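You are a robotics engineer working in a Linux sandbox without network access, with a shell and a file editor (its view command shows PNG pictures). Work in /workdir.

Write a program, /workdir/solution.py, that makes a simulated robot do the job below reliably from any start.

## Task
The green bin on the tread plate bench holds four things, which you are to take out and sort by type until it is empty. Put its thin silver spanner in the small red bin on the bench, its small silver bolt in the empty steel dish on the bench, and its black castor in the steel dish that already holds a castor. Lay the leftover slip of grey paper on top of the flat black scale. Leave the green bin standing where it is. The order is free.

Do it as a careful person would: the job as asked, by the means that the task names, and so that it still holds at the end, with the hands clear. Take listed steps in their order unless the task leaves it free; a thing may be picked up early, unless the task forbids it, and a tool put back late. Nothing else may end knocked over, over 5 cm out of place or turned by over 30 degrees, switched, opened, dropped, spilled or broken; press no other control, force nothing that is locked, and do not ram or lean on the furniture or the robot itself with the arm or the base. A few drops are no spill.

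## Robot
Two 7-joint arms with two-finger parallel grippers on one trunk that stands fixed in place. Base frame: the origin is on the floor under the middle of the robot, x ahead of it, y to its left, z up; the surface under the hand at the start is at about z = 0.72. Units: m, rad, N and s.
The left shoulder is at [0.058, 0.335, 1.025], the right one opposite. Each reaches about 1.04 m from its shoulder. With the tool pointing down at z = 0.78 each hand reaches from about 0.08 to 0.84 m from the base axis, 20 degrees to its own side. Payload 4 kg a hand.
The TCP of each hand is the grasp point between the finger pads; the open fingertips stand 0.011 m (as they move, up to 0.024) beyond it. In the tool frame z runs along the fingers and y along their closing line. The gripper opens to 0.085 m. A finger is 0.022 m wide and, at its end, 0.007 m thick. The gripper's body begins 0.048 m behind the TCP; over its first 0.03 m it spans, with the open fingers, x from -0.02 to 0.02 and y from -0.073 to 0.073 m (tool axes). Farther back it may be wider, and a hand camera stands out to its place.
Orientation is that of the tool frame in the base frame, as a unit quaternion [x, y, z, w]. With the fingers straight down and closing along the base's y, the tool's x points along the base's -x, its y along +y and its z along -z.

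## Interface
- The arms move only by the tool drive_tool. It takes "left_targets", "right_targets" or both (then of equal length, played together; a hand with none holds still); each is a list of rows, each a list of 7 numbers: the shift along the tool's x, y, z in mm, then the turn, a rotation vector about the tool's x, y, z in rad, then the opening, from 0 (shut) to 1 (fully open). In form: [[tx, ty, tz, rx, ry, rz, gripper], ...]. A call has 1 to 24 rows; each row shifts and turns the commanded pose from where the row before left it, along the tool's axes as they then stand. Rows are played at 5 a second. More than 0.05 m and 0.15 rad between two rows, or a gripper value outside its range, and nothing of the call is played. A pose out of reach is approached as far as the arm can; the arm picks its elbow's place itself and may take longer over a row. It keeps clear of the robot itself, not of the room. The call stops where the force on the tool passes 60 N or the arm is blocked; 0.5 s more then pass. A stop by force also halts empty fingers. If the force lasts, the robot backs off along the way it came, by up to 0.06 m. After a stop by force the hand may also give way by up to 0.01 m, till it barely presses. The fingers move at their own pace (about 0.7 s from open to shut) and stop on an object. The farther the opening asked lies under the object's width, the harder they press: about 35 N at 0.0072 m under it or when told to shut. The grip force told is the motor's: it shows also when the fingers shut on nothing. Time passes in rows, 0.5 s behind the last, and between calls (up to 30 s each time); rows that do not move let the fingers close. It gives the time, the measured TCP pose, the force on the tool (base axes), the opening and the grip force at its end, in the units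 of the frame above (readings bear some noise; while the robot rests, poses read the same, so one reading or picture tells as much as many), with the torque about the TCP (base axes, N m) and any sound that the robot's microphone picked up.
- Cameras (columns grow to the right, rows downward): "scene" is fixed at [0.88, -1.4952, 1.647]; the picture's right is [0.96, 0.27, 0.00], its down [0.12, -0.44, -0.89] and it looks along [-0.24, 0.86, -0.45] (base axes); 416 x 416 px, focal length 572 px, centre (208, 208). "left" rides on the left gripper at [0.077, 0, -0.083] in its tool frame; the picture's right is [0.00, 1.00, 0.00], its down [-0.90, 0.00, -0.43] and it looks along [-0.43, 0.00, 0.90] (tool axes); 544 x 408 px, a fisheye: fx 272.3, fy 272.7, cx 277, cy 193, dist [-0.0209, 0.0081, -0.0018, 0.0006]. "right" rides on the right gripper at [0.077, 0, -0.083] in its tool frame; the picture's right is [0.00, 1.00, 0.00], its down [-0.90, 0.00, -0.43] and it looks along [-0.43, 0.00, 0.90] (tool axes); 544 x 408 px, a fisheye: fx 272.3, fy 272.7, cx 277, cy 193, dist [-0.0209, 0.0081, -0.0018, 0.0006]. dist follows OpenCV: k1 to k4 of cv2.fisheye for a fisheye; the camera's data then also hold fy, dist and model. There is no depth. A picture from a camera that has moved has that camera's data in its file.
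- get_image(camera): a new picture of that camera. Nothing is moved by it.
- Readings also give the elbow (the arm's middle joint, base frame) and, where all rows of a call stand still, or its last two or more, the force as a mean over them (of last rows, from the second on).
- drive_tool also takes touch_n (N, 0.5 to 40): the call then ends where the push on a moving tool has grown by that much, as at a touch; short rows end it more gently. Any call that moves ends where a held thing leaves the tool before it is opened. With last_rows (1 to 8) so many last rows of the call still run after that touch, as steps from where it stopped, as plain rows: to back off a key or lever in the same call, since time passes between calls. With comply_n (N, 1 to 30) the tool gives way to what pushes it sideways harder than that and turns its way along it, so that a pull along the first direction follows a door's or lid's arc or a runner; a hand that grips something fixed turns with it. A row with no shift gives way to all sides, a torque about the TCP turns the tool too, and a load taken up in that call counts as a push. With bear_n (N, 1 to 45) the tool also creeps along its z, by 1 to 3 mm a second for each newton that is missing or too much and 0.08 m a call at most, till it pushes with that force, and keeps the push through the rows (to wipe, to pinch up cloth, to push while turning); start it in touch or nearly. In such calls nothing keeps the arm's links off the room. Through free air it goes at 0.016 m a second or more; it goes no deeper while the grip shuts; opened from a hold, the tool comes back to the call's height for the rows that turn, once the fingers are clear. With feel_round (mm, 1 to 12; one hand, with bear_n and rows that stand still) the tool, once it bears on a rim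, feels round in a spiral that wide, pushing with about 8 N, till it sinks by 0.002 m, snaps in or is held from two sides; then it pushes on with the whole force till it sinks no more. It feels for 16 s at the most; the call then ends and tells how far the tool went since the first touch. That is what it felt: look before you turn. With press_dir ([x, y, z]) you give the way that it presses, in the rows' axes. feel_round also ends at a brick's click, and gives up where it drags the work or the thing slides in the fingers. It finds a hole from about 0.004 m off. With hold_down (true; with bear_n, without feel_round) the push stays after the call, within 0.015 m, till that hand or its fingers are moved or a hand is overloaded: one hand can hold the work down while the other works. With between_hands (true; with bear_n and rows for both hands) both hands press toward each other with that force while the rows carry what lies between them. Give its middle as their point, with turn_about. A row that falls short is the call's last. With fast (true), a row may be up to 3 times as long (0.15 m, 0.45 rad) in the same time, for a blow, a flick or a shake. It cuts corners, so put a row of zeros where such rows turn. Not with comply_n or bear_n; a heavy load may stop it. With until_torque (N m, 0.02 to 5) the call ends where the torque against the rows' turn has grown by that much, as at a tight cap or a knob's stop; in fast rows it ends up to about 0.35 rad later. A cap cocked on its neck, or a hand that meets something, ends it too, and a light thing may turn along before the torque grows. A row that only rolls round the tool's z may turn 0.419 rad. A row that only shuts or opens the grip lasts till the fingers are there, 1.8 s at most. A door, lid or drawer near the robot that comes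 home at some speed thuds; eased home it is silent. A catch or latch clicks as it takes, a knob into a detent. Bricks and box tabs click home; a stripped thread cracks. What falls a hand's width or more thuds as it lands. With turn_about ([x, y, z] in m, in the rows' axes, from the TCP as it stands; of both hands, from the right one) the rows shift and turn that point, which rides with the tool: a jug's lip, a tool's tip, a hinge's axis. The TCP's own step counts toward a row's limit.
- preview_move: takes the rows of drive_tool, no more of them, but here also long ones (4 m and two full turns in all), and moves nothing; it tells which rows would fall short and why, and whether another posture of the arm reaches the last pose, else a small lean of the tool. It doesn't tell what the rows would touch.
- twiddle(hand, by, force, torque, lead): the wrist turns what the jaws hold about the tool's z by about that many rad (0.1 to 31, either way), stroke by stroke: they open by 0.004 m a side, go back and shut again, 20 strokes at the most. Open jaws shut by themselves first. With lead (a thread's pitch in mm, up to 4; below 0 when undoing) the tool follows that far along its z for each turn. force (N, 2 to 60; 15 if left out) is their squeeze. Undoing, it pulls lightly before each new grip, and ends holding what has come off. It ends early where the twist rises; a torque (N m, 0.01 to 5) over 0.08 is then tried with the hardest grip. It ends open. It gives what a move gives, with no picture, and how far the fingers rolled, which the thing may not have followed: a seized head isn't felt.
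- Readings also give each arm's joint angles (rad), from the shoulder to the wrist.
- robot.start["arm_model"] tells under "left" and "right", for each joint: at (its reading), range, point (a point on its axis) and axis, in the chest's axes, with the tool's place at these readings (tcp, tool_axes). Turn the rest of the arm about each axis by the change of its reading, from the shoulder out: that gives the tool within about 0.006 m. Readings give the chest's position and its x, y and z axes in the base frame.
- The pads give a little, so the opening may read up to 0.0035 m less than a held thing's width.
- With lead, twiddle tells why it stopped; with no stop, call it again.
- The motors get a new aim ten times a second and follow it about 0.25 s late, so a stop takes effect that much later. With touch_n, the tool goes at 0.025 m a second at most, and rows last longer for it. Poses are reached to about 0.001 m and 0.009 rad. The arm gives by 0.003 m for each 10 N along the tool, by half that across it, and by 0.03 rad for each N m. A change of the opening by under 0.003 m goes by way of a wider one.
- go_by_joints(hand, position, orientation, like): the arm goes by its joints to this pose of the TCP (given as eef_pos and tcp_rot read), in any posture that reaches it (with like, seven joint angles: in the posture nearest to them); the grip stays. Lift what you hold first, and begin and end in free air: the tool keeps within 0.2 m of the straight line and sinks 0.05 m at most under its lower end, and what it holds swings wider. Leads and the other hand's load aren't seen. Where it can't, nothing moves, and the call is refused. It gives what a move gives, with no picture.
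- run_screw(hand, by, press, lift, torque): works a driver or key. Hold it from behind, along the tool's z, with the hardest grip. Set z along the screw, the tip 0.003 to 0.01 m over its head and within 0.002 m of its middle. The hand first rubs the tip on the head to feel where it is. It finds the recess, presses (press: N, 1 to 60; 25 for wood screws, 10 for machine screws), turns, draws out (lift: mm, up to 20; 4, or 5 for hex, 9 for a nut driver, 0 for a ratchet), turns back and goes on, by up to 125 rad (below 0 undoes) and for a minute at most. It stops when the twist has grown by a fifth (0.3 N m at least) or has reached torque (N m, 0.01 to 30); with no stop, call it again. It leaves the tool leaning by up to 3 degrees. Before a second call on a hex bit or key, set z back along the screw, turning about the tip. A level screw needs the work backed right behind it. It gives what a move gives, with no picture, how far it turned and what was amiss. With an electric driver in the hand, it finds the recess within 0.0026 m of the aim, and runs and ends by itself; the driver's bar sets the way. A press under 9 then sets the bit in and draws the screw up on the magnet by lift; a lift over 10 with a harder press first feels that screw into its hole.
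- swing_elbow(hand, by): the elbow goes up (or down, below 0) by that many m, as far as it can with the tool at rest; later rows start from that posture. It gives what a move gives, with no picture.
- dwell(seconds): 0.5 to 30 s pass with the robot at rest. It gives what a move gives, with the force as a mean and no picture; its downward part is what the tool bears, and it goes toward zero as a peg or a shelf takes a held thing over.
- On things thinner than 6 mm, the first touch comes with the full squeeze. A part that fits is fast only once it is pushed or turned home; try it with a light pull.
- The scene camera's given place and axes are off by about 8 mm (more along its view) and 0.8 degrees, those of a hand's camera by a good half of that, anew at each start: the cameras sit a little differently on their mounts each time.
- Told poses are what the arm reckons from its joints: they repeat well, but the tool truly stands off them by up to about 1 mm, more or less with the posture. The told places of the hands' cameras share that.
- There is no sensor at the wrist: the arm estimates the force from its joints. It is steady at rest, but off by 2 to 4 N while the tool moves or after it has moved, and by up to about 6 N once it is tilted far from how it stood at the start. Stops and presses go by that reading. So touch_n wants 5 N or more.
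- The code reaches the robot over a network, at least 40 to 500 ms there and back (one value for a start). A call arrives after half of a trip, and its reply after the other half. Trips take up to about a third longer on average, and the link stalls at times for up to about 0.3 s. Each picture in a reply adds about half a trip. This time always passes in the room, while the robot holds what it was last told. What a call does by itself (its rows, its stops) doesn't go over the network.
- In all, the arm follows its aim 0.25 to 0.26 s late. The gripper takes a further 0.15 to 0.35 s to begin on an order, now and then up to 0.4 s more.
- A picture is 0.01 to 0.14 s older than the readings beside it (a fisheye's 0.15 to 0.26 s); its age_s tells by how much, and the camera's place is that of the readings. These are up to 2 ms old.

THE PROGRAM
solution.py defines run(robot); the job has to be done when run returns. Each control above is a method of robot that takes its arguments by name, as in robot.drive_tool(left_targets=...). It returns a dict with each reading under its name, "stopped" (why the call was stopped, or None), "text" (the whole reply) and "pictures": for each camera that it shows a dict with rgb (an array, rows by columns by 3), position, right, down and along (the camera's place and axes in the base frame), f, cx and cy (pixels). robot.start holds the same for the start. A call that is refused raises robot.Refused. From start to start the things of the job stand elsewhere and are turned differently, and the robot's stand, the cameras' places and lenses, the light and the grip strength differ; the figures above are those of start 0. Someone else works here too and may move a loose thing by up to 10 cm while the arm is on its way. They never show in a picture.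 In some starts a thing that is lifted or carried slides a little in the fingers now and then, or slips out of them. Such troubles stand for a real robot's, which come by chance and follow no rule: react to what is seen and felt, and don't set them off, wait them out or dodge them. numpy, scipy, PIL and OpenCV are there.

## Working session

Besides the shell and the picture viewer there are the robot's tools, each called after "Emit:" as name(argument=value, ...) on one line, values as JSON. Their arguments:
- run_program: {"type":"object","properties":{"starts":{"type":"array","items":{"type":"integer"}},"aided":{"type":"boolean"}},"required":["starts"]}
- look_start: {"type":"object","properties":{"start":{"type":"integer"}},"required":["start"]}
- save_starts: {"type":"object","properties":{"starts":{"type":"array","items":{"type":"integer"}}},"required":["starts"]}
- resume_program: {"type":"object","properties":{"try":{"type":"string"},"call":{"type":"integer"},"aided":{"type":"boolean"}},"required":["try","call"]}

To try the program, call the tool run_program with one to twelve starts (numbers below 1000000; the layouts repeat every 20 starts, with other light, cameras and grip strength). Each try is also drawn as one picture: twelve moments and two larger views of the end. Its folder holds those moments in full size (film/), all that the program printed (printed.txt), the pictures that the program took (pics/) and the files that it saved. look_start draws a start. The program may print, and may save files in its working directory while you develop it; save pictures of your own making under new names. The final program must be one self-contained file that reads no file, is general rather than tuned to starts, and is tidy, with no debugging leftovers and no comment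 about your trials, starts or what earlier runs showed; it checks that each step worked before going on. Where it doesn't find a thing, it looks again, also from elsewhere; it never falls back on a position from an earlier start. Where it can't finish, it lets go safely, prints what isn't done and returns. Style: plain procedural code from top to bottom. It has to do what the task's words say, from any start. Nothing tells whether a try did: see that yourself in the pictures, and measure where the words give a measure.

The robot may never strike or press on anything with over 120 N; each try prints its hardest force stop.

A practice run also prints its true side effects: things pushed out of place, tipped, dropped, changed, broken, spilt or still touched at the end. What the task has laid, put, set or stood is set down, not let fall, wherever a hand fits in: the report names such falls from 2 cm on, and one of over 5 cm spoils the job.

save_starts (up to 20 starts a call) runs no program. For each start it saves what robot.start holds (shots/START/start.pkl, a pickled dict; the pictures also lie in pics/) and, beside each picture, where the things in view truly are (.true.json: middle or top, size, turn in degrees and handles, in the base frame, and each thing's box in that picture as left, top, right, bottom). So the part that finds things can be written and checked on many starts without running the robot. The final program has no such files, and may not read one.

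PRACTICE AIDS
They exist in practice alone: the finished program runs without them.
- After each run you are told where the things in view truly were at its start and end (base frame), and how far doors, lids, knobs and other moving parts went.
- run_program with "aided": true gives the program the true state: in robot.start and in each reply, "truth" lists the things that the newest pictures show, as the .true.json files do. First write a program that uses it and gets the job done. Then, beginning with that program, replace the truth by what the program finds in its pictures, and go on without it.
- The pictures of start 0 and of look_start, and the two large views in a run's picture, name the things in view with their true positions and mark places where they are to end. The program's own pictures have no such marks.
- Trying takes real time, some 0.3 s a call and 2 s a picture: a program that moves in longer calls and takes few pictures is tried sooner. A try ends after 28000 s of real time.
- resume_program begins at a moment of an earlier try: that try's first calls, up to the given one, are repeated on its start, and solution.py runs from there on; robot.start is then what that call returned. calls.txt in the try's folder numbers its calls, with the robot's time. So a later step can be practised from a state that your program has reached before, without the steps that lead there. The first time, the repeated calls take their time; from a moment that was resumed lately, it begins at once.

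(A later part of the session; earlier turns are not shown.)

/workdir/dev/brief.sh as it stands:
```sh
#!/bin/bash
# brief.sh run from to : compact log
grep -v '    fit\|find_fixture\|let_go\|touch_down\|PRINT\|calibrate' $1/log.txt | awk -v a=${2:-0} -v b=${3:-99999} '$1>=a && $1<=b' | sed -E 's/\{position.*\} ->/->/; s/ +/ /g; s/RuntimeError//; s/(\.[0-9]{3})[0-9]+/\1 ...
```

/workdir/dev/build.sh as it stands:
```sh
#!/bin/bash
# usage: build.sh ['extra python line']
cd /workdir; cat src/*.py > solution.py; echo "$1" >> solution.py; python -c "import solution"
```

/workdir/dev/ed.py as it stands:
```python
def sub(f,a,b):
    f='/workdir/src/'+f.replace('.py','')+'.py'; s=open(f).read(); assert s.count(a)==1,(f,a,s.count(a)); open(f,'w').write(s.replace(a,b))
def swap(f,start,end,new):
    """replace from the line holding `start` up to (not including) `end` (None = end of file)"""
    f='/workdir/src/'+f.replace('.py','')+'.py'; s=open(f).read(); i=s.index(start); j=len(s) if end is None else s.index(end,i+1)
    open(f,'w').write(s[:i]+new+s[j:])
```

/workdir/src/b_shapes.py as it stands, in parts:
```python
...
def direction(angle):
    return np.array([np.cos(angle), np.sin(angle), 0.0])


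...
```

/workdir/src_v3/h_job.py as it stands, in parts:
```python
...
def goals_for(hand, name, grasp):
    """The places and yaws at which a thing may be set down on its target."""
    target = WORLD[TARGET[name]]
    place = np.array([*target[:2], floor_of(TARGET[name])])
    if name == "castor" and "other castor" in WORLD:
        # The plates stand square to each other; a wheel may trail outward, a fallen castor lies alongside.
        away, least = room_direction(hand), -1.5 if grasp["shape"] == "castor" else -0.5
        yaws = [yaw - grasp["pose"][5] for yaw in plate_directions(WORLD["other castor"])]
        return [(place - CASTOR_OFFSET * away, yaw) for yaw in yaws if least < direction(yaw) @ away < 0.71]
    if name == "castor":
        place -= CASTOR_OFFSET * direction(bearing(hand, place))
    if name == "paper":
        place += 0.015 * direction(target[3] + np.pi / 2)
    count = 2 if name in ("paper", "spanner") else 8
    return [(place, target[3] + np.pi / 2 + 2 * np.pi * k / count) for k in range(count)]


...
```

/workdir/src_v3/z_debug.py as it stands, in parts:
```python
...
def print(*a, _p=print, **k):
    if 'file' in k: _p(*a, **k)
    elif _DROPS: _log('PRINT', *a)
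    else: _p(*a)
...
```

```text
truly, at the end (base frame, m): bare castor middle [0.72, 0.321, 0.736], turned -91.0 degrees; steel parts dish middle [0.75, 0.32, 0.741], turned -90.0 degrees; spanner middle [0.487, -0.426, 0.728], turned -146.0 degrees; small red spares bin middle [0.486, -0.425, 0.77], turned 123.0 degrees; castor bolt middle [0.519, -0.171, 0.738], turned -97.0 degrees; steel parts dish middle [0.52, -0.17, 0.741], turned -90.0 degrees; paper scrap middle [0.515, 0.376, 0.742], its own corners [[0.575, 0.408, 0.738], [0.468, 0.418, 0.738], [0.461, 0.343, 0.738], [0.568, 0.333, 0.738]], 95% lying open; kitchen scale middle [0.484, 0.379, 0.729], turned -95.0 degrees; kitchen scale tare button middle [0.393, 0.332, 0.739], slid to -0.0 (shut 0.0, open 0.002); bagged castor middle [0.7, -0.422, 0.745], turned 90.0 degrees; bare castor wheel middle [0.719, 0.307, 0.775], turned to -1.4 degrees (shut 0.0, open 360.0); full polythene bag middle [0.713, -0.418, 0.74]; castor fork middle [0.719, -0.417, 0.74], turned to -1.5 degrees (shut 0.0, open 360.0); castor wheel middle [0.696, -0.317, 0.736], turned to -0.4 degrees (shut 0.0, open 360.0); bare castor fork middle [0.72, 0.316, 0.756], turned to -0.4 degrees (shut 0.0, open 360.0); castor fork middle [0.714, -0.308, 0.74], turned to -2.6 degrees (shut 0.0, open 360.0)
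truly, parts that move: kitchen scale tare button slides from 0 (shut) to 2 (open) mm: -0 at the start, -0 to -0 on the way, -0 at the end; bare castor wheel turns from 0 (shut) to 360 (open) degrees: -0.5 at the start, -1.4 to -0.5 on the way, -1.4 at the end; bare castor fork turns from 0 (shut) to 360 (open) degrees: -1.3 at the start, -1.3 to -0.4 on the way, -0.4 at the end; far brake castor wheel turns from 0 (shut) to 360 (open) degrees: 0.1 at the start, 0.1 to 0.1 on the way, 0.1 at the end; far brake castor fork turns from 0 (shut) to 360 (open) degrees: -12.6 at the start, -12.6 to -12 on the way, -12.2 at the end; far brake castor pedal turns from 0 (shut) to 24 (open) degrees: -0 at the start, -0 to -0 on the way, -0 at the end; castor fork turns from 0 (shut) to 360 (open) degrees: -1.5 at the start, -1.5 to -1.5 on the way, -1.5 at the end; castor wheel turns from 0 (shut) to 360 (open) degrees: -0.4 at the start, -0.4 to -0.4 on the way, -0.4 at the end
all four things are sorted

start 704: the program ran to its end; ended at 589 s after 263 calls; force stops 0; side effects: none; picture: runs/021_start704/film.png
truly, at the start (base frame, m): bare castor middle [0.476, 0.051, 0.726], turned -89.0 degrees; steel parts dish middle [0.75, 0.32, 0.741], turned -90.0 degrees; spanner middle [0.55, 0.025, 0.728], turned -90.0 degrees; small red spares bin middle [0.504, -0.413, 0.77], turned -100.0 degrees; castor bolt middle [0.485, -0.026, 0.728], turned -90.0 degrees; steel parts dish middle [0.52, -0.17, 0.741], turned -90.0 degrees; paper scrap middle [0.505, 0.14, 0.724], its own corners [[0.513, 0.21, 0.724], [0.439, 0.116, 0.724], [0.498, 0.07, 0.724], [0.572, 0.164, 0.724]], 100% lying open; kitchen scale middle [0.504, 0.402, 0.729], turned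 118.0 degrees; bare castor wheel middle [0.476, 0.037, 0.765], turned to -0.5 degrees (shut 0.0, open 360.0); bare castor fork middle [0.476, 0.046, 0.746], turned to -1.3 degrees (shut 0.0, open 360.0); large green spares bin middle [0.505, 0.07, 0.79], turned 0.0 degrees; bagged castor middle [0.71, -0.045, 0.745], turned -5.0 degrees; full polythene bag middle [0.714, -0.06, 0.74]; castor fork middle [0.713, -0.065, 0.74], turned to -1.2 degrees (shut 0.0, open 360.0); frontmost empty polythene bag of the heap middle [0.758, -0.107, 0.777]; castor wheel middle [0.72, -0.084, 0.736], turned to -0.0 degrees (shut 0.0, open 360.0)
truly, at the end (base frame, m): bare castor middle [0.72, 0.323, 0.736], turned -94.0 degrees; steel parts dish middle [0.75, 0.32, 0.741], turned -90.0 degrees; spanner middle [0.501, -0.414, 0.728], turned 171.0 degrees; small red spares bin middle [0.504, -0.413, 0.77], turned -100.0 degrees; castor bolt middle [0.519, -0.17, 0.738], turned -97.0 degrees; steel parts dish middle [0.52, -0.17, 0.741], turned -90.0 degrees; paper scrap middle [0.512, 0.405, 0.742], its own corners [[0.543, 0.465, 0.738], [0.449, 0.413, 0.738], [0.485, 0.347, 0.738], [0.579, 0.399, 0.738]], 96% lying open; kitchen scale middle [0.504, 0.402, 0.729], turned 118.0 degrees; kitchen scale tare button middle [0.553, 0.491, 0.739], slid to -0.0 (shut 0.0, open 0.002); bagged castor middle [0.7, -0.422, 0.745], turned 90.0 degrees; bare castor wheel middle [0.719, 0.309, 0.775], turned to -6.6 degrees (shut 0.0, open 360.0); full polythene bag middle [0.713, -0.418, 0.74]; castor fork middle [0.72, -0.417, 0.74], turned to -1.5 degrees (shut 0.0, open 360.0); castor wheel middle [0.696, -0.317, 0.736], turned to -0.4 degrees (shut 0.0, open 360.0); bare castor fork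 middle [0.72, 0.318, 0.756], turned to 0.5 degrees (shut 0.0, open 360.0); castor fork middle [0.714, -0.307, 0.74], turned to -2.6 degrees (shut 0.0, open 360.0)
truly, parts that move: bare castor wheel turns from 0 (shut) to 360 (open) degrees: -0.5 at the start, -6.6 to -0.5 on the way, -6.6 at the end; bare castor fork turns from 0 (shut) to 360 (open) degrees: -1.3 at the start, -1.3 to 0.6 on the way, 0.5 at the end; castor fork turns from 0 (shut) to 360 (open) degrees: -1.2 at the start, -1.9 to -1.2 on the way, -1.2 at the end; castor wheel turns from 0 (shut) to 360 (open) degrees: -0 at the start, -0.4 to -0 on the way, -0.4 at the end; kitchen scale tare button slides from 0 (shut) to 2 (open) mm: -0 at the start, -0 to -0 on the way, -0 at the end; castor fork turns from 0 (shut) to 360 (open) degrees: -1.5 at the start, -1.5 to -1.5 on the way, -1.5 at the end; castor wheel turns from 0 (shut) to 360 (open) degrees: -0.4 at the start, -0.4 to -0.4 on the way, -0.4 at the end; castor fork turns from 0 (shut) to 360 (open) degrees: -2.6 at the start, -2.6 to -2.6 on the way, -2.6 at the end
spanner: it slipped out of the fingers
spanner: it slipped out of the fingers
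all four things are sorted

start 705: the program ran to its end; ended at 523 s after 230 calls; force stops 0; side effects: none; picture: runs/021_start705/film.png
truly, at the start (base frame, m): bare castor middle [0.476, 0.051, 0.726], turned -89.0 degrees; steel parts dish middle [0.75, 0.32, 0.741], turned -90.0 degrees; spanner middle [0.55, 0.025, 0.728], turned -90.0 degrees; small red spares bin middle [0.511, -0.415, 0.77], turned 93.0 degrees; castor bolt middle [0.485, -0.026, 0.728], turned -90.0 degrees; steel parts dish middle [0.52, -0.17, 0.741], turned -90.0 degrees; paper scrap middle [0.505, 0.14, 0.724], its own corners [[0.513, 0.21, 0.724], [0.439, 0.116, 0.724], [0.498, 0.069, 0.724], [0.572, 0.164, 0.724]], 100% lying open; kitchen scale middle [0.51, 0.461, 0.729], turned 94.0 degrees; bare castor wheel middle [0.476, 0.037, 0.765], turned to -0.5 degrees (shut 0.0, open 360.0); bare castor fork middle [0.476, 0.046, 0.746], turned to -1.3 degrees (shut 0.0, open 360.0); large green spares bin middle [0.505, 0.07, 0.79], turned 0.0 degrees; far brake castor wheel middle [0.747, 0.306, 0.775], turned to 0.1 degrees (shut 0.0, open 360.0); kitchen scale tare button middle [0.592, 0.522, 0.739], slid to -0.0 (shut 0.0, open 0.002); bagged castor middle [0.71, -0.045, 0.745], turned -5.0 degrees; full polythene bag middle [0.714, -0.061, 0.74]; castor fork middle [0.713, -0.065, 0.74], turned to -1.2 degrees (shut 0.0, open 360.0)
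truly, at the end (base frame, m): steel parts dish middle [0.75, 0.32, 0.741], turned -90.0 degrees; spanner middle [0.509, -0.415, 0.728], turned -177.0 degrees; small red spares bin middle [0.511, -0.415, 0.77], turned 93.0 degrees; castor bolt middle [0.52, -0.17, 0.738], turned -97.0 degrees; steel parts dish middle [0.52, -0.17, 0.741], turned -90.0 degrees; paper scrap middle [0.492, 0.458, 0.742], its own corners [[0.546, 0.5, 0.738], [0.438, 0.492, 0.738], [0.444, 0.417, 0.738], [0.551, 0.425, 0.738]], 96% lying open; kitchen scale middle [0.51, 0.461, 0.729], turned 94.0 degrees; kitchen scale tare button middle [0.592, 0.522, 0.739], slid to -0.0 (shut 0.0, open 0.002); bagged castor middle [0.7, -0.422, 0.745], turned 90.0 degrees; bare castor wheel middle [0.719, 0.307, 0.775], turned to -0.7 degrees (shut 0.0, open 360.0); full polythene bag middle [0.713, -0.418, 0.74]; castor fork middle [0.719, -0.417, 0.74], turned to -1.5 degrees (shut 0.0, open 360.0); castor wheel middle [0.696, -0.317, 0.736], turned to -0.4 degrees (shut 0.0, open 360.0); castor fork middle [0.714, -0.308, 0.74], turned to -2.6 degrees (shut 0.0, open 360.0); castor wheel middle [0.738, -0.408, 0.736], turned to -0.1 degrees (shut 0.0, open 360.0); front-row full polythene bag second from the right middle [0.723, -0.306, 0.74]
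truly, parts that move: bare castor wheel turns from 0 (shut) to 360 (open) degrees: -0.5 at the start, -0.7 to -0.5 on the way, -0.7 at the end; bare castor fork turns from 0 (shut) to 360 (open) degrees: -1.3 at the start, -1.6 to 1.4 on the way, 1.3 at the end; far brake castor wheel turns from 0 (shut) to 360 (open) degrees: 0.1 at the start, -0.1 to 0.1 on the way, -0.1 at the end; kitchen scale tare button slides from 0 (shut) to 2 (open) mm: -0 at the start, -0 to -0 on the way, -0 at the end; castor fork turns from 0 (shut) to 360 (open) degrees: -1.2 at the start, -1.9 to -1.2 on the way, -1.2 at the end; castor fork turns from 0 (shut) to 360 (open) degrees: -1.5 at the start, -1.5 to -1.5 on the way, -1.5 at the end; castor wheel turns from 0 (shut) to 360 (open) degrees: -0.4 at the start, -0.4 to -0.4 on the way, -0.4 at the end; castor fork turns from 0 (shut) to 360 (open) degrees: -2.6 at the start, -2.6 to -2.6 on the way, -2.6 at the end
all four things are sorted

start 706: the program ran to its end; ended at 562 s after 241 calls; force stops 0; side effects: none; picture: runs/021_start706/film.png
truly, at the start (base frame, m): bare castor middle [0.526, 0.101, 0.726], turned -89.0 degrees; steel parts dish middle [0.8, 0.37, 0.741], turned -90.0 degrees; spanner middle [0.6, 0.075, 0.728], turned -90.0 degrees; small red spares bin middle [0.581, -0.385, 0.77], turned -5.0 degrees; castor bolt middle [0.535, 0.024, 0.728], turned -90.0 degrees; steel parts dish middle [0.499, -0.141, 0.741], turned 7.0 degrees; paper scrap middle [0.555, 0.19, 0.724], its own corners [[0.563, 0.26, 0.724], [0.489, 0.166, 0.724], [0.548, 0.119, 0.724], [0.622, 0.214, 0.724]], 100% lying open; kitchen scale middle [0.531, 0.452, 0.729], turned -136.0 degrees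; kitchen scale tare button middle [0.432, 0.476, 0.739], slid to -0.0 (shut 0.0, open 0.002); large green spares bin middle [0.555, 0.12, 0.79], turned 0.0 degrees; bare castor wheel middle [0.526, 0.087, 0.765], turned to -0.5 degrees (shut 0.0, open 360.0); bare castor fork middle [0.526, 0.096, 0.746], turned to -1.3 degrees (shut 0.0, open 360.0)
truly, at the end (base frame, m): bare castor middle [0.77, 0.371, 0.736], turned -94.0 degrees; steel parts dish middle [0.8, 0.37, 0.741], turned -90.0 degrees; spanner middle [0.582, -0.386, 0.728], turned -94.0 degrees; small red spares bin middle [0.581, -0.385, 0.77], turned -5.0 degrees; castor bolt middle [0.499, -0.143, 0.738], turned -93.0 degrees; steel parts dish middle [0.499, -0.141, 0.741], turned 7.0 degrees; paper scrap middle [0.529, 0.451, 0.742], its own corners [[0.463, 0.467, 0.738], [0.537, 0.389, 0.738], [0.591, 0.441, 0.739], [0.517, 0.518, 0.738]], 97% lying open; kitchen scale middle [0.531, 0.452, 0.729], turned -136.0 degrees; kitchen scale tare button middle [0.432, 0.476, 0.739], slid to -0.0 (shut 0.0, open 0.002); large green spares bin middle [0.555, 0.12, 0.79], turned 0.0 degrees; bare castor wheel middle [0.768, 0.357, 0.775], turned to -0.9 degrees (shut 0.0, open 360.0); bagged castor middle [0.75, -0.372, 0.745], turned 90.0 degrees
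truly, parts that move: kitchen scale tare button slides from 0 (shut) to 2 (open) mm: -0 at the start, -0 to -0 on the way, -0 at the end; bare castor wheel turns from 0 (shut) to 360 (open) degrees: -0.5 at the start, -1 to -0.5 on the way, -0.9 at the end; bare castor fork turns from 0 (shut) to 360 (open) degrees: -1.3 at the start, -1.7 to -1.1 on the way, -1.1 at the end; far brake castor wheel turns from 0 (shut) to 360 (open) degrees: 0.1 at the start, -0.6 to 0.3 on the way, -0.6 at the end; far brake castor pedal turns from 0 (shut) to 24 (open) degrees: -0 at the start, -0 to -0 on the way, -0 at the end; far brake castor fork turns from 0 (shut) to 360 (open) degrees: -12.6 at the start, -13.1 to -12.6 on the way, -12.9 at the end; castor wheel turns from 0 (shut) to 360 (open) degrees: -0.1 at the start, -0.4 to -0 on the way, -0 at the end; castor fork turns from 0 (shut) to 360 (open) degrees: -2.6 at the start, -2.6 to -2.6 on the way, -2.6 at the end
all four things are sorted

start 707: the program ran to its end; ended at 575 s after 232 calls; force stops 0; side effects: none; picture: runs/021_start707/film.png
truly, at the start (base frame, m): bare castor middle [0.526, 0.001, 0.726], turned -89.0 degrees; steel parts dish middle [0.8, 0.27, 0.741], turned -90.0 degrees; spanner middle [0.6, -0.025, 0.728], turned -90.0 degrees; small red spares bin middle [0.506, -0.455, 0.77], turned -11.0 degrees; castor bolt middle [0.535, -0.076, 0.728], turned -90.0 degrees; steel parts dish middle [0.57, -0.22, 0.741], turned -90.0 degrees; paper scrap middle [0.555, 0.09, 0.724], its own corners [[0.563, 0.16, 0.724], [0.489, 0.066, 0.724], [0.548, 0.019, 0.724], [0.622, 0.114, 0.724]], 100% lying open; kitchen scale middle [0.53, 0.359, 0.729], turned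 162.0 degrees; large green spares bin middle [0.555, 0.02, 0.79], turned 0.0 degrees; bare castor wheel middle [0.526, -0.013, 0.765], turned to -0.5 degrees (shut 0.0, open 360.0); bare castor fork middle [0.526, -0.004, 0.746], turned to -1.3 degrees (shut 0.0, open 360.0)
truly, at the end (base frame, m): bare castor middle [0.769, 0.271, 0.736], turned -91.0 degrees; steel parts dish middle [0.8, 0.27, 0.741], turned -90.0 degrees; spanner middle [0.507, -0.458, 0.728], turned -100.0 degrees; small red spares bin middle [0.507, -0.455, 0.77], turned -11.0 degrees; castor bolt middle [0.57, -0.221, 0.738], turned -95.0 degrees; steel parts dish middle [0.57, -0.22, 0.741], turned -90.0 degrees; paper scrap middle [0.532, 0.363, 0.742], its own corners [[0.516, 0.43, 0.738], [0.479, 0.328, 0.738], [0.55, 0.303, 0.738], [0.586, 0.404, 0.738]], 97% lying open; kitchen scale middle [0.53, 0.359, 0.729], turned 162.0 degrees; kitchen scale tare button middle [0.505, 0.458, 0.739], slid to -0.0 (shut 0.0, open 0.002); bagged castor middle [0.75, -0.472, 0.745], turned 90.0 degrees
truly, parts that move: bare castor wheel turns from 0 (shut) to 360 (open) degrees: -0.5 at the start, -1.7 to -0.5 on the way, -1.7 at the end; bare castor fork turns from 0 (shut) to 360 (open) degrees: -1.3 at the start, -1.3 to -0.4 on the way, -0.4 at the end; kitchen scale tare button slides from 0 (shut) to 2 (open) mm: -0 at the start, -0 to -0 on the way, -0 at the end; far brake castor wheel turns from 0 (shut) to 360 (open) degrees: 0.1 at the start, -2.2 to 0.1 on the way, -2.2 at the end; far brake castor fork turns from 0 (shut) to 360 (open) degrees: -12.6 at the start, -12.8 to -11 on the way, -11 at the end; far brake castor pedal turns from 0 (shut) to 24 (open) degrees: -0 at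 the start, -0 to -0 on the way, -0 at the end; castor wheel turns from 0 (shut) to 360 (open) degrees: -0.1 at the start, -0.1 to -0 on the way, -0.1 at the end; castor wheel turns from 0 (shut) to 360 (open) degrees: -0.4 at the start, -0.4 to -0.4 on the way, -0.4 at the end
all four things are sorted

start 708: the program ran to its end; ended at 535 s after 231 calls; force stops 0; side effects: none; picture: runs/021_start708/film.png
truly, at the start (base frame, m): bare castor middle [0.476, 0.101, 0.726], turned -89.0 degrees; steel parts dish middle [0.75, 0.37, 0.741], turned -90.0 degrees; spanner middle [0.55, 0.075, 0.728], turned -90.0 degrees; small red spares bin middle [0.513, -0.327, 0.77], turned -135.0 degrees; castor bolt middle [0.485, 0.024, 0.728], turned -90.0 degrees; steel parts dish middle [0.52, -0.12, 0.741], turned -90.0 degrees; paper scrap middle [0.505, 0.19, 0.724], its own corners [[0.513, 0.26, 0.724], [0.439, 0.166, 0.724], [0.498, 0.12, 0.724], [0.572, 0.214, 0.724]], 100% lying open; kitchen scale middle [0.481, 0.437, 0.729], turned 145.0 degrees; large green spares bin middle [0.505, 0.12, 0.79], turned 0.0 degrees; bare castor wheel middle [0.476, 0.087, 0.765], turned to -0.5 degrees (shut 0.0, open 360.0); bare castor fork middle [0.476, 0.096, 0.746], turned to -1.3 degrees (shut 0.0, open 360.0); kitchen scale tare button middle [0.485, 0.539, 0.739], slid to -0.0 (shut 0.0, open 0.002); far brake castor wheel middle [0.747, 0.356, 0.775], turned to 0.1 degrees (shut 0.0, open 360.0); far brake castor pedal middle [0.743, 0.337, 0.746], turned to -0.0 degrees (shut 0.0, open 24.0); far brake castor fork middle [0.749, 0.365, 0.756], turned to -12.6 degrees (shut 0.0, open 360.0); far brake castor middle [0.75, 0.37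, 0.736], turned -90.0 degrees
truly, at the end (base frame, m): bare castor middle [0.721, 0.371, 0.736], turned -92.0 degrees; steel parts dish middle [0.75, 0.37, 0.741], turned -90.0 degrees; spanner middle [0.516, -0.328, 0.728], turned -46.0 degrees; small red spares bin middle [0.514, -0.326, 0.77], turned -135.0 degrees; castor bolt middle [0.52, -0.122, 0.738], turned -97.0 degrees; steel parts dish middle [0.52, -0.12, 0.741], turned -90.0 degrees; paper scrap middle [0.485, 0.445, 0.743], its own corners [[0.488, 0.513, 0.738], [0.425, 0.426, 0.738], [0.486, 0.382, 0.738], [0.548, 0.469, 0.738]], 97% lying open; kitchen scale middle [0.481, 0.437, 0.729], turned 145.0 degrees; kitchen scale tare button middle [0.485, 0.539, 0.739], slid to -0.0 (shut 0.0, open 0.002); bare castor wheel middle [0.721, 0.357, 0.775], turned to -1.0 degrees (shut 0.0, open 360.0); bagged castor middle [0.7, -0.372, 0.745], turned 90.0 degrees; large green spares bin middle [0.505, 0.12, 0.79], turned 0.0 degrees; bare castor fork middle [0.721, 0.366, 0.756], turned to -0.1 degrees (shut 0.0, open 360.0); near brake castor middle [0.667, -0.617, 0.745], turned 30.0 degrees; full polythene bag middle [0.713, -0.368, 0.74]; castor fork middle [0.72, -0.367, 0.74], turned to -1.5 degrees (shut 0.0, open 360.0)
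truly, parts that move: bare castor wheel turns from 0 (shut) to 360 (open) degrees: -0.5 at the start, -1.1 to -0.5 on the way, -1 at the end; bare castor fork turns from 0 (shut) to 360 (open) degrees: -1.3 at the start, -1.3 to 2.1 on the way, -0.1 at the end; kitchen scale tare button slides from 0 (shut) to 2 (open) mm: -0 at the start, -0 to -0 on the way, -0 at the end; far brake castor wheel turns from 0 (shut) to 360 (open) degrees: 0.1 at the start, -0.1 to 0.1 on the way, -0.1 at the end; far brake castor pedal turns from 0 (shut) to 24 (open) degrees: -0 at the start, -0 to -0 on the way, -0 at the end; far brake castor fork turns from 0 (shut) to 360 (open) degrees: -12.6 at the start, -12.6 to -10.7 on the way, -10.7 at the end; castor fork turns from 0 (shut) to 360 (open) degrees: -1.5 at the start, -1.9 to -1.2 on the way, -1.5 at the end; castor wheel turns from 0 (shut) to 360 (open) degrees: -0.1 at the start, -0.4 to -0 on the way, -0.1 at the end
all four things are sorted

start 709: the program ran to its end; ended at 594 s after 270 calls; force stops 0; side effects: none; picture: runs/021_start709/film.png
truly, at the start (base frame, m): bare castor middle [0.476, 0.051, 0.726], turned -89.0 degrees; steel parts dish middle [0.75, 0.32, 0.741], turned -90.0 degrees; spanner middle [0.55, 0.025, 0.728], turned -90.0 degrees; small red spares bin middle [0.478, -0.425, 0.77], turned -130.0 degrees; castor bolt middle [0.485, -0.026, 0.728], turned -90.0 degrees; steel parts dish middle [0.537, -0.203, 0.741], turned 175.0 degrees; paper scrap middle [0.505, 0.14, 0.724], its own corners [[0.513, 0.21, 0.724], [0.439, 0.116, 0.724], [0.498, 0.069, 0.724], [0.572, 0.164, 0.724]], 100% lying open; kitchen scale middle [0.496, 0.36, 0.729], turned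 -13.0 degrees; kitchen scale tare button middle [0.53, 0.264, 0.739], slid to -0.0 (shut 0.0, open 0.002); large green spares bin middle [0.505, 0.07, 0.79], turned 0.0 degrees; bare castor wheel middle [0.476, 0.037, 0.765], turned to -0.5 degrees (shut 0.0, open 360.0); bare castor fork middle [0.476, 0.046, 0.746], turned to -1.3 degrees (shut 0.0, open 360.0); far brake castor wheel middle [0.747, 0.306, 0.775], turned to 0.1 degrees (shut 0.0, open 360.0); far brake castor pedal middle [0.743, 0.286, 0.746], turned to -0.0 degrees (shut 0.0, open 24.0); far brake castor fork middle [0.749, 0.315, 0.756], turned to -12.6 degrees (shut 0.0, open 360.0); castor wheel middle [0.72, 0.078, 0.736], turned to -0.1 degrees (shut 0.0, open 360.0)
truly, at the end (base frame, m): bare castor middle [0.721, 0.321, 0.736], turned -90.0 degrees; steel parts dish middle [0.75, 0.32, 0.741], turned -90.0 degrees; spanner middle [0.476, -0.424, 0.728], turned 141.0 degrees; small red spares bin middle [0.478, -0.425, 0.77], turned -130.0 degrees; castor bolt middle [0.538, -0.203, 0.738], turned -96.0 degrees; steel parts dish middle [0.537, -0.203, 0.741], turned 175.0 degrees; paper scrap middle [0.504, 0.4, 0.742], its own corners [[0.48, 0.464, 0.738], [0.456, 0.359, 0.738], [0.529, 0.342, 0.738], [0.553, 0.448, 0.738]], 96% lying open; kitchen scale middle [0.496, 0.36, 0.729], turned -13.0 degrees; kitchen scale tare button middle [0.53, 0.264, 0.739], slid to -0.0 (shut 0.0, open 0.002); bagged castor middle [0.7, -0.422, 0.745], turned 90.0 degrees; bare castor wheel middle [0.72, 0.307, 0.775], turned to -3.9 degrees (shut 0.0, open 360.0); full polythene bag middle [0.713, -0.418, 0.74]; castor fork middle [0.719, -0.417, 0.74], turned to -1.5 degrees (shut 0.0, open 360.0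); castor wheel middle [0.696, -0.317, 0.736], turned to -0.4 degrees (shut 0.0, open 360.0); bare castor fork middle [0.72, 0.316, 0.756], turned to -3.2 degrees (shut 0.0, open 360.0); castor fork middle [0.714, -0.308, 0.74], turned to -2.6 degrees (shut 0.0, open 360.0)
truly, parts that move: kitchen scale tare button slides from 0 (shut) to 2 (open) mm: -0 at the start, -0 to -0 on the way, -0 at the end; bare castor wheel turns from 0 (shut) to 360 (open) degrees: -0.5 at the start, -3.9 to -0.5 on the way, -3.9 at the end; bare castor fork turns from 0 (shut) to 360 (open) degrees: -1.3 at the start, -3.4 to -1.3 on the way, -3.2 at the end; far brake castor wheel turns from 0 (shut) to 360 (open) degrees: 0.1 at the start, 0.1 to 0.1 on the way, 0.1 at the end; far brake castor pedal turns from 0 (shut) to 24 (open) degrees: -0 at the start, -0 to -0 on the way, -0 at the end; far brake castor fork turns from 0 (shut) to 360 (open) degrees: -12.6 at the start, -13 to -11.9 on the way, -12.4 at the end; castor wheel turns from 0 (shut) to 360 (open) degrees: -0.1 at the start, -0.4 to -0 on the way, -0.4 at the end; castor fork turns from 0 (shut) to 360 (open) degrees: -1.2 at the start, -2.6 to -1.2 on the way, -1.2 at the end
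paper: the fingers did not close on it as they should
spanner: it slipped out of the fingers
all four things are sorted

start 710: the program ran to its end; ended at 538 s after 231 calls; force stops 0; side effects: none; picture: runs/021_start710/film.png
truly, at the start (base frame, m): bare castor middle [0.476, 0.001, 0.726], turned -89.0 degrees; steel parts dish middle [0.75, 0.27, 0.741], turned -90.0 degrees; spanner middle [0.55, -0.025, 0.728], turned -90.0 degrees; small red spares bin middle [0.491, -0.492, 0.77], turned -15.0 degrees; castor bolt middle [0.485, -0.076, 0.728], turned -90.0 degrees; steel parts dish middle [0.52, -0.22, 0.741], turned -90.0 degrees; paper scrap middle [0.505, 0.09, 0.724], its own corners [[0.513, 0.16, 0.724], [0.439, 0.066, 0.724], [0.498, 0.019, 0.724], [0.572, 0.114, 0.724]], 100% lying open; kitchen scale middle [0.475, 0.37, 0.729], turned 161.0 degrees; large green spares bin middle [0.505, 0.02, 0.79], turned 0.0 degrees; bare castor wheel middle [0.476, -0.013, 0.765], turned to -0.5 degrees (shut 0.0, open 360.0); bare castor fork middle [0.476, -0.004, 0.746], turned to -1.3 degrees (shut 0.0, open 360.0); kitchen scale tare button middle [0.452, 0.469, 0.739], slid to -0.0 (shut 0.0, open 0.002)
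truly, at the end (base frame, m): bare castor middle [0.721, 0.272, 0.736], turned -89.0 degrees; steel parts dish middle [0.75, 0.27, 0.741], turned -90.0 degrees; spanner middle [0.492, -0.496, 0.728], turned -103.0 degrees; small red spares bin middle [0.492, -0.492, 0.77], turned -15.0 degrees; castor bolt middle [0.52, -0.222, 0.738], turned -96.0 degrees; steel parts dish middle [0.52, -0.22, 0.741], turned -90.0 degrees; paper scrap middle [0.469, 0.356, 0.742], its own corners [[0.453, 0.422, 0.738], [0.416, 0.321, 0.738], [0.486, 0.295, 0.738], [0.524, 0.396, 0.738]], 96% lying open; kitchen scale middle [0.475, 0.37, 0.729], turned 161.0 degrees; kitchen scale tare button middle [0.452, 0.469, 0.739], slid to -0.0 (shut 0.0, open 0.002); bagged castor middle [0.7, -0.472, 0.745], turned 90.0 degrees; castor wheel middle [0.696, -0.367, 0.736], turned to -0.4 degrees (shut 0.0, open 360.0); full polythene bag middle [0.713, -0.468, 0.74]; castor fork middle [0.719, -0.467, 0.74], turned to -1.5 degrees (shut 0.0, open 360.0); castor fork middle [0.714, -0.358, 0.74], turned to -2.6 degrees (shut 0.0, open 360.0); front-row full polythene bag second from the right middle [0.723, -0.356, 0.74]; bare castor wheel middle [0.721, 0.258, 0.775], turned to -0.7 degrees (shut 0.0, open 360.0)
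truly, parts that move: bare castor wheel turns from 0 (shut) to 360 (open) degrees: -0.5 at the start, -0.7 to -0.5 on the way, -0.7 at the end; bare castor fork turns from 0 (shut) to 360 (open) degrees: -1.3 at the start, -1.8 to -1.3 on the way, -1.7 at the end; kitchen scale tare button slides from 0 (shut) to 2 (open) mm: -0 at the start, -0 to -0 on the way, -0 at the end; castor wheel turns from 0 (shut) to 360 (open) degrees: -0.4 at the start, -0.4 to -0 on the way, -0.4 at the end; castor fork turns from 0 (shut) to 360 (open) degrees: -1.5 at the start, -1.5 to -1.5 on the way, -1.5 at the end; castor fork turns from 0 (shut) to 360 (open) degrees: -2.6 at the start, -2.6 to -2.6 on the way, -2.6 at the end; far brake castor wheel turns from 0 (shut) to 360 (open) degrees: 0.1 at the start, 0 to 0.1 on the way, 0.1 at the end; far brake castor fork turns from 0 (shut) to 360 (open) degrees: -12.6 at the start, -13.9 to -12.6 on the way, -13.9 at the end
all four things are sorted

start 711: the program ran to its end; ended at 560 s after 226 calls; force stops 0; side effects: none; picture: runs/021_start711/film.png
truly, at the start (base frame, m): bare castor middle [0.526, 0.051, 0.726], turned -89.0 degrees; steel parts dish middle [0.8, 0.32, 0.741], turned -90.0 degrees; spanner middle [0.6, 0.025, 0.728], turned -90.0 degrees; small red spares bin middle [0.525, -0.344, 0.77], turned -86.0 degrees; steel parts dish middle [0.57, -0.17, 0.741], turned -90.0 degrees; paper scrap middle [0.555, 0.14, 0.724], its own corners [[0.563, 0.21, 0.724], [0.489, 0.116, 0.724], [0.548, 0.069, 0.724], [0.622, 0.164, 0.724]], 100% lying open; kitchen scale middle [0.576, 0.433, 0.729], turned 178.0 degrees; large green spares bin middle [0.555, 0.07, 0.79], turned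 0.0 degrees; bare castor wheel middle [0.526, 0.037, 0.765], turned to -0.5 degrees (shut 0.0, open 360.0); kitchen scale tare button middle [0.524, 0.521, 0.739], slid to -0.0 (shut 0.0, open 0.002); bare castor fork middle [0.526, 0.046, 0.746], turned to -1.3 degrees (shut 0.0, open 360.0); far brake castor wheel middle [0.797, 0.306, 0.775], turned to 0.1 degrees (shut 0.0, open 360.0)
truly, at the end (base frame, m): bare castor middle [0.769, 0.324, 0.736], turned -99.0 degrees; steel parts dish middle [0.8, 0.32, 0.741], turned -90.0 degrees; spanner middle [0.521, -0.344, 0.728], turned -176.0 degrees; small red spares bin middle [0.525, -0.343, 0.77], turned -86.0 degrees; castor bolt middle [0.569, -0.17, 0.738], turned -97.0 degrees; steel parts dish middle [0.57, -0.17, 0.741], turned -90.0 degrees; paper scrap middle [0.576, 0.446, 0.742], its own corners [[0.54, 0.504, 0.738], [0.537, 0.396, 0.738], [0.612, 0.394, 0.739], [0.615, 0.502, 0.738]], 97% lying open; kitchen scale middle [0.576, 0.433, 0.729], turned 178.0 degrees; kitchen scale tare button middle [0.524, 0.521, 0.739], slid to -0.0 (shut 0.0, open 0.002); bagged castor middle [0.75, -0.422, 0.745], turned 90.0 degrees
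truly, parts that move: bare castor wheel turns from 0 (shut) to 360 (open) degrees: -0.5 at the start, -1.3 to -0.5 on the way, -1.3 at the end; kitchen scale tare button slides from 0 (shut) to 2 (open) mm: -0 at the start, -0 to -0 on the way, -0 at the end; bare castor fork turns from 0 (shut) to 360 (open) degrees: -1.3 at the start, -2.9 to 6.2 on the way, 6.2 at the end; far brake castor wheel turns from 0 (shut) to 360 (open) degrees: 0.1 at the start, -1 to 0.1 on the way, -0.9 at the end; far brake castor fork turns from 0 (shut) to 360 (open) degrees: -12.6 at the start, -12.6 to -10.3 on the way, -10.3 at the end; far brake castor pedal turns from 0 (shut) to 24 (open) degrees: -0 at the start, -0 to -0 on the way, -0 at the end; castor wheel turns from 0 (shut) to 360 (open) degrees: -0.1 at the start, -0.4 to -0 on the way, -0.1 at the end; castor wheel turns from 0 (shut) to 360 (open) degrees: -0.4 at the start, -0.4 to -0.4 on the way, -0.4 at the end
all four things are sorted
```

```bash
cd /workdir; dev/brief.sh runs/021_start709 | grep -v locate | cut -c1-150 | tail -32; dev/brief.sh runs/021_start704 | grep -v locate | cut -c1-150 | tail -18
```

```text
 171.5 find_thing castor -> (0.509, castor, [0.477 0.051 0.724 4.651 0. 0.057]) TRUE ?
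 171.5 plan_grasp castor {[0.481 0.037 0.770] o0.054 [86. 1. 11.]}
 189.7 take -> None tcp [0.481 0.036 0.772] gap 0.029
 207.7 deliver castor -> None tcp [0.72 0.305 0.919] gap 0.040
 216.5 find_thing castor -> (0.369, castor, [ 0.721 0.32 0.734 3.687 0. -0.535]) TRUE ?
 216.5 sort_out castor -> True 
 270.6 find_thing paper -> (0.802, paper, [0.505 0.139 0.724 0.906]) TRUE ?
 270.6 plan_grasp paper {[0.487 0.115 0.748] o0.018 [142. 0. -0.]}
 288.9 take RAISED ('the fingers did not close on it as they should') tcp [0.488 0.114 0.748] gap 0.000
 304.1 find_thing paper -> (0.755, paper, [0.507 0.141 0.724 0.908]) TRUE ?
 304.1 plan_grasp paper {[0.489 0.118 0.748] o0.018 [142. 0. -0.]}
 321.2 take -> None tcp [0.490 0.117 0.748] gap 0.001
 339.5 deliver paper -> None tcp [0.496 0.360 0.920] gap 0.033
 349.5 find_thing paper -> (0.534, paper, [0.506 0.407 0.738 1.353]) TRUE ?
 349.5 sort_out paper -> True 
 407.4 find_thing spanner -> (0.695, spanner, [0.550 0.026 0.724 4.705]) TRUE ?
 407.4 plan_grasp spanner {[0.521 0.024 0.749 ] o0.084 [-90. 0. -0.]}
 430.1 take -> None tcp [0.521 0.025 0.748] gap 0.013
 432.7 EVENT stopped in row 10 (hand): the held thing left the tool; the commanded pose is now the measured one [] tcp [0.520 0.024 0.947] gap 0.000
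 432.7 deliver RAISED ('it slipped out of the fingers') tcp [0.520 0.024 0.947] gap 0.000
 447.6 find_thing spanner -> (0.678, spanner, [0.524 0.023 0.724 4.710]) TRUE ?
 447.6 plan_grasp spanner {[0.524 0.021 0.749 ] o0.033 [-90. 0. -0.]}
 464.1 take -> None tcp [0.524 0.023 0.748] gap 0.013
 485.3 deliver spanner -> None tcp [ 0.478 -0.425 0.920] gap 0.019
 495.0 find_thing spanner -> (0.731, spanner, [ 0.478 -0.424 0.724 2.446]) TRUE ?
 495.0 sort_out spanner -> True 
 538.6 find_thing bolt -> (0.669, bolt, [ 0.486 -0.026 0.724 1.664]) TRUE ?
 538.6 plan_grasp bolt {[ 0.496 -0.025 0.749 ] o0.05 [-85. 0. -0.]}
 559.1 take -> None tcp [ 0.496 -0.025 0.748] gap 0.011
 575.4 deliver bolt -> None tcp [ 0.539 -0.203 0.92 ] gap 0.025
 588.6 find_thing bolt -> (0.601, bolt, [ 0.539 -0.203 0.734 1.484]) TRUE ?
 588.6 sort_out bolt -> True 
 406.3 deliver RAISED ('it slipped out of the fingers') tcp [0.520 0.025 0.888 ] gap 0.000
 421.0 find_thing spanner -> (0.651, spanner, [0.520 0.025 0.724 4.692]) TRUE ?
 421.0 plan_grasp spanner {[0.520 0.023 0.749 ] o0.033 [-91. 0. -0.]}
 438.1 take -> None tcp [0.519 0.025 0.748] gap 0.013
 440.2 EVENT stopped in row 8 (hand): the held thing left the tool; the commanded pose is now the measured one [] tcp [0.520 0.025 0.888] gap 0.000
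 440.2 deliver RAISED ('it slipped out of the fingers') tcp [0.520 0.025 0.888] gap 0.000
 454.9 find_thing spanner -> (0.657, spanner, [0.520 0.023 0.724 4.692]) TRUE ?
 454.9 plan_grasp spanner {[0.52 0.021 0.749] o0.033 [-91. 0. -0.]}
 471.9 take -> None tcp [0.520 0.021 0.748] gap 0.013
 492.4 deliver spanner -> None tcp [ 0.502 -0.413 0.920] gap 0.018
 503.1 find_thing spanner -> (0.683, spanner, [ 0.501 -0.413 0.724 2.979]) TRUE ?
 503.1 sort_out spanner -> True 
 533.2 find_thing bolt -> (0.646, bolt, [ 0.487 -0.026 0.724 1.621]) TRUE ?
 533.2 plan_grasp bolt {[ 0.497 -0.026 0.749 ] o0.05 [-87. 0. -0.]}
 554.9 take -> None tcp [ 0.497 -0.026 0.748] gap 0.011
 571.2 deliver bolt -> None tcp [ 0.521 -0.170 0.919] gap 0.025
 583.8 find_thing bolt -> (0.314, bolt, [ 0.520 -0.169 0.734 1.106]) TRUE ?
 583.8 sort_out bolt -> True 
```

View /workdir/runs/021_start709/film.png

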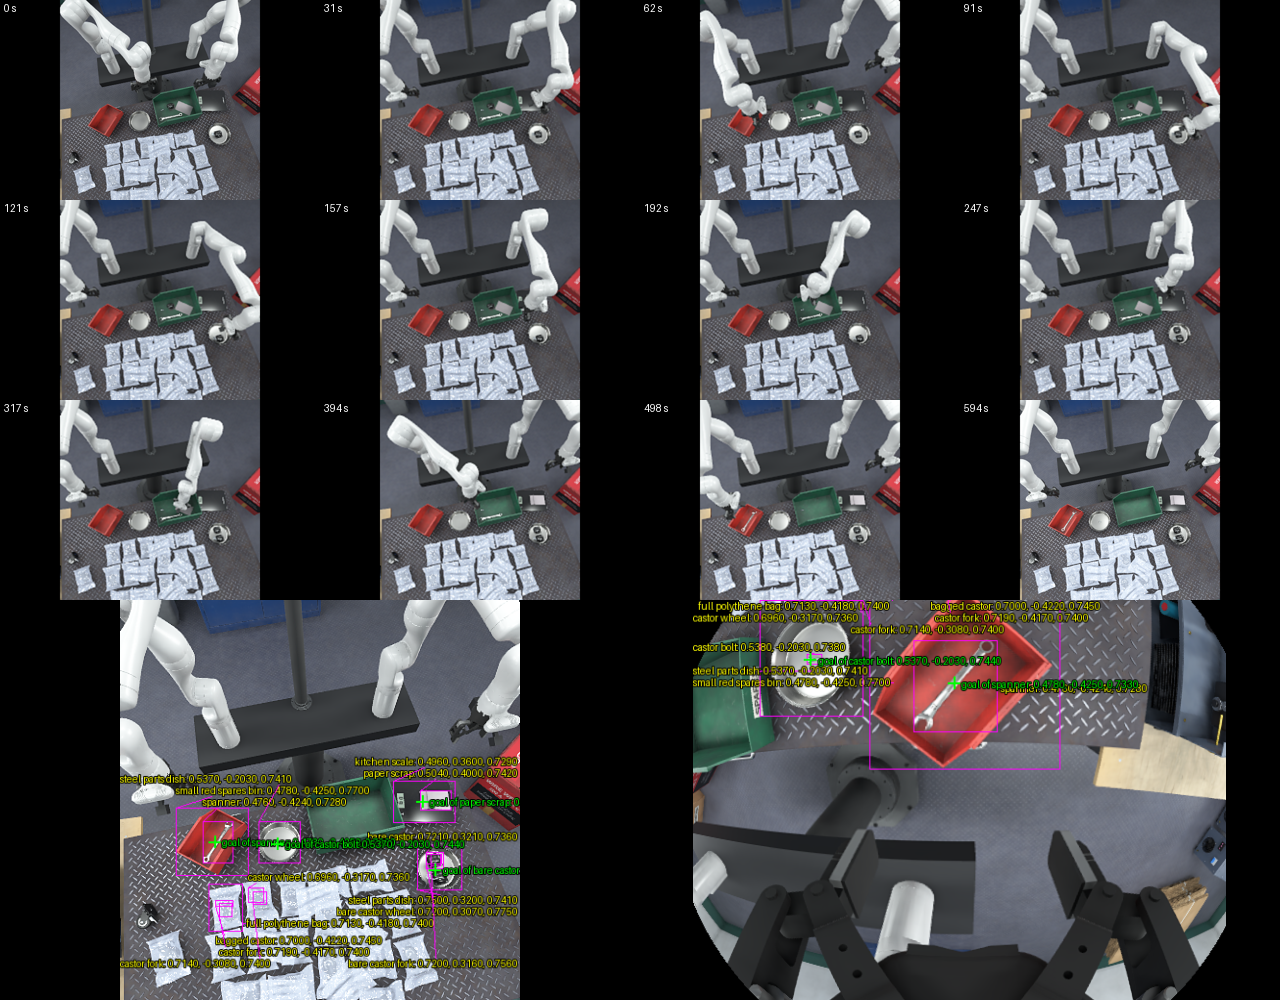

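```bash
cd /workdir; python - <<'E'
import re,numpy as np
P={700:(.522,.496,.487,.492,-84),701:(.545,.438,.551,.43,-161),702:(.508,.426,.535,.414,64),703:(.515,.376,.484,.379,-95),704:(.512,.405,.504,.402,118),705:(.492,.458,.51,.461,94),706:(.529,.451,.531,.452,-136),707:(.532,.363,.53,.359,162),708:(.485,.445,.481,.437,145),709:(.504,.4,.496,.36,-13),710:(.469,.356,.475,.37,161),711:(.576,.446,.576,.433,178)}
for s,(px,py,sx,sy,a) in P.items():
    t=open(f'runs/021_start{s}/log.txt').read()
    m=re.findall(r'deliver \w+ paper -> None tcp \[\s*([-\d.]+)\s+([-\d.]+)',t)[-1]; tcp=np.array(m,float)
    g=re.findall(r'plan_grasp paper (.*)',t)[-1]
    y=np.array([-np.sin(np.radians(a)),np.cos(np.radians(a))])
    print(s,'tcp local %.3f'%((tcp-(sx,sy))@y),'paper local %.3f'%(np.array((px-sx,py-sy))@y),'paper-tcp %.3f'%(((px,py)-tcp)@y), g[:90])
E
grep -h "find_thing.*\(castor\|bolt\)" runs/021_*/log.txt | awk '{print $2,$4,$6,$7,$8,$9,$10,$11,$12,$13}' | cut -c1-90 | sort -k2,2 -k3,3 | awk '{print $2,$3}' | tr '\n' ' '
```

```text
700 tcp local 0.001 paper local 0.035 paper-tcp 0.034 {position=[0.4863 0.1652 0.7488] opening=0.018 width=0 yaw/lean=[142.   0.  -0.]}
701 tcp local 0.030 paper local -0.010 paper-tcp -0.040 {position=[0.5367 0.1156 0.7488] opening=0.018 width=0 yaw/lean=[142.   0.  -0.]}
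702 tcp local 0.001 paper local 0.030 paper-tcp 0.029 {position=[0.5358 0.166  0.7488] opening=0.018 width=0 yaw/lean=[141.   0.  -0.]}
703 tcp local 0.002 paper local 0.031 paper-tcp 0.029 {position=[0.4863 0.1159 0.7488] opening=0.018 width=0 yaw/lean=[141.   0.  -0.]}
704 tcp local 0.028 paper local -0.008 paper-tcp -0.036 {position=[0.4849 0.1159 0.7488] opening=0.018 width=0 yaw/lean=[142.   0.  -0.]}
705 tcp local 0.030 paper local 0.018 paper-tcp -0.012 {position=[0.4847 0.1164 0.7488] opening=0.018 width=0 yaw/lean=[141.   0.  -0.]}
706 tcp local 0.027 paper local -0.001 paper-tcp -0.028 {position=[0.5364 0.1671 0.7488] opening=0.018 width=0 yaw/lean=[142.   0.  -0.]}
707 tcp local 0.028 paper local -0.004 paper-tcp -0.032 {position=[0.5368 0.0664 0.7488] opening=0.018 width=0 yaw/lean=[142.   0.  -0.]}
708 tcp local 0.027 paper local -0.009 paper-tcp -0.036 {position=[0.488  0.1658 0.7488] opening=0.018 width=0 yaw/lean=[141.   0.  -0.]}
709 tcp local 0.001 paper local 0.041 paper-tcp 0.040 {position=[0.4893 0.1183 0.7488] opening=0.018 width=0 yaw/lean=[142.   0.  -0.]}
710 tcp local 0.028 paper local 0.015 paper-tcp -0.012 {position=[0.4879 0.0665 0.7488] opening=0.018 width=0 yaw/lean=[142.   0.  -0.]}
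711 tcp local 0.028 paper local -0.013 paper-tcp -0.041 {position=[0.5367 0.1156 0.7488] opening=0.018 width=0 yaw/lean=[141.   0.  -0.]}
bolt (0.3148, bolt (0.4344, bolt (0.4354, bolt (0.5075, bolt (0.525, bolt (0.5289, bolt (0.5493, bolt (0.5533, bolt (0.6012, bolt (0.6061, bolt (0.6105, bolt (0.6386, bolt (0.6388, bolt (0.6405, bolt (0.6463, bolt (0.6471, bolt (0.6679, bolt (0.6698, bolt (0.67, bolt (0.6805, bolt (0.6822, bolt (0.6946, bolt (0.6955, bolt (0.7043, castor (0.327, castor (0.3439, castor (0.3686, castor (0.369, castor (0.3729, castor (0.375, castor (0.383, castor (0.3839, castor (0.3857, castor (0.3871, castor (0.3932, castor (0.3936, castor (0.4399, castor (0.4858, castor (0.4894, castor (0.5095, castor (0.5108, castor (0.5205, castor (0.5412, castor (0.5499, castor (0.5594, castor (0.5789, castor (0.5812, castor (0.6003, 
```

```bash
cd /workdir; python - <<'E'
import sys; sys.path.insert(0,'dev')
from ed import *
sub('h_job','''    if name == "paper":
        # The pinched fold takes up part of the sheet, and the rest droops toward the fingers.
        grasp["shift"][1] *= 0.45
''','')
sub('h_job','''        place += 0.015 * direction(target[3] + np.pi / 2)
''','''        place += 0.008 * direction(target[3] + np.pi / 2)  # away from the tare button
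''')
E
dev/build.sh "_DROPS.update(spanner=6, bolt=2, paper=1); ATTEMPTS = 18"
```

```text
(no output)
```

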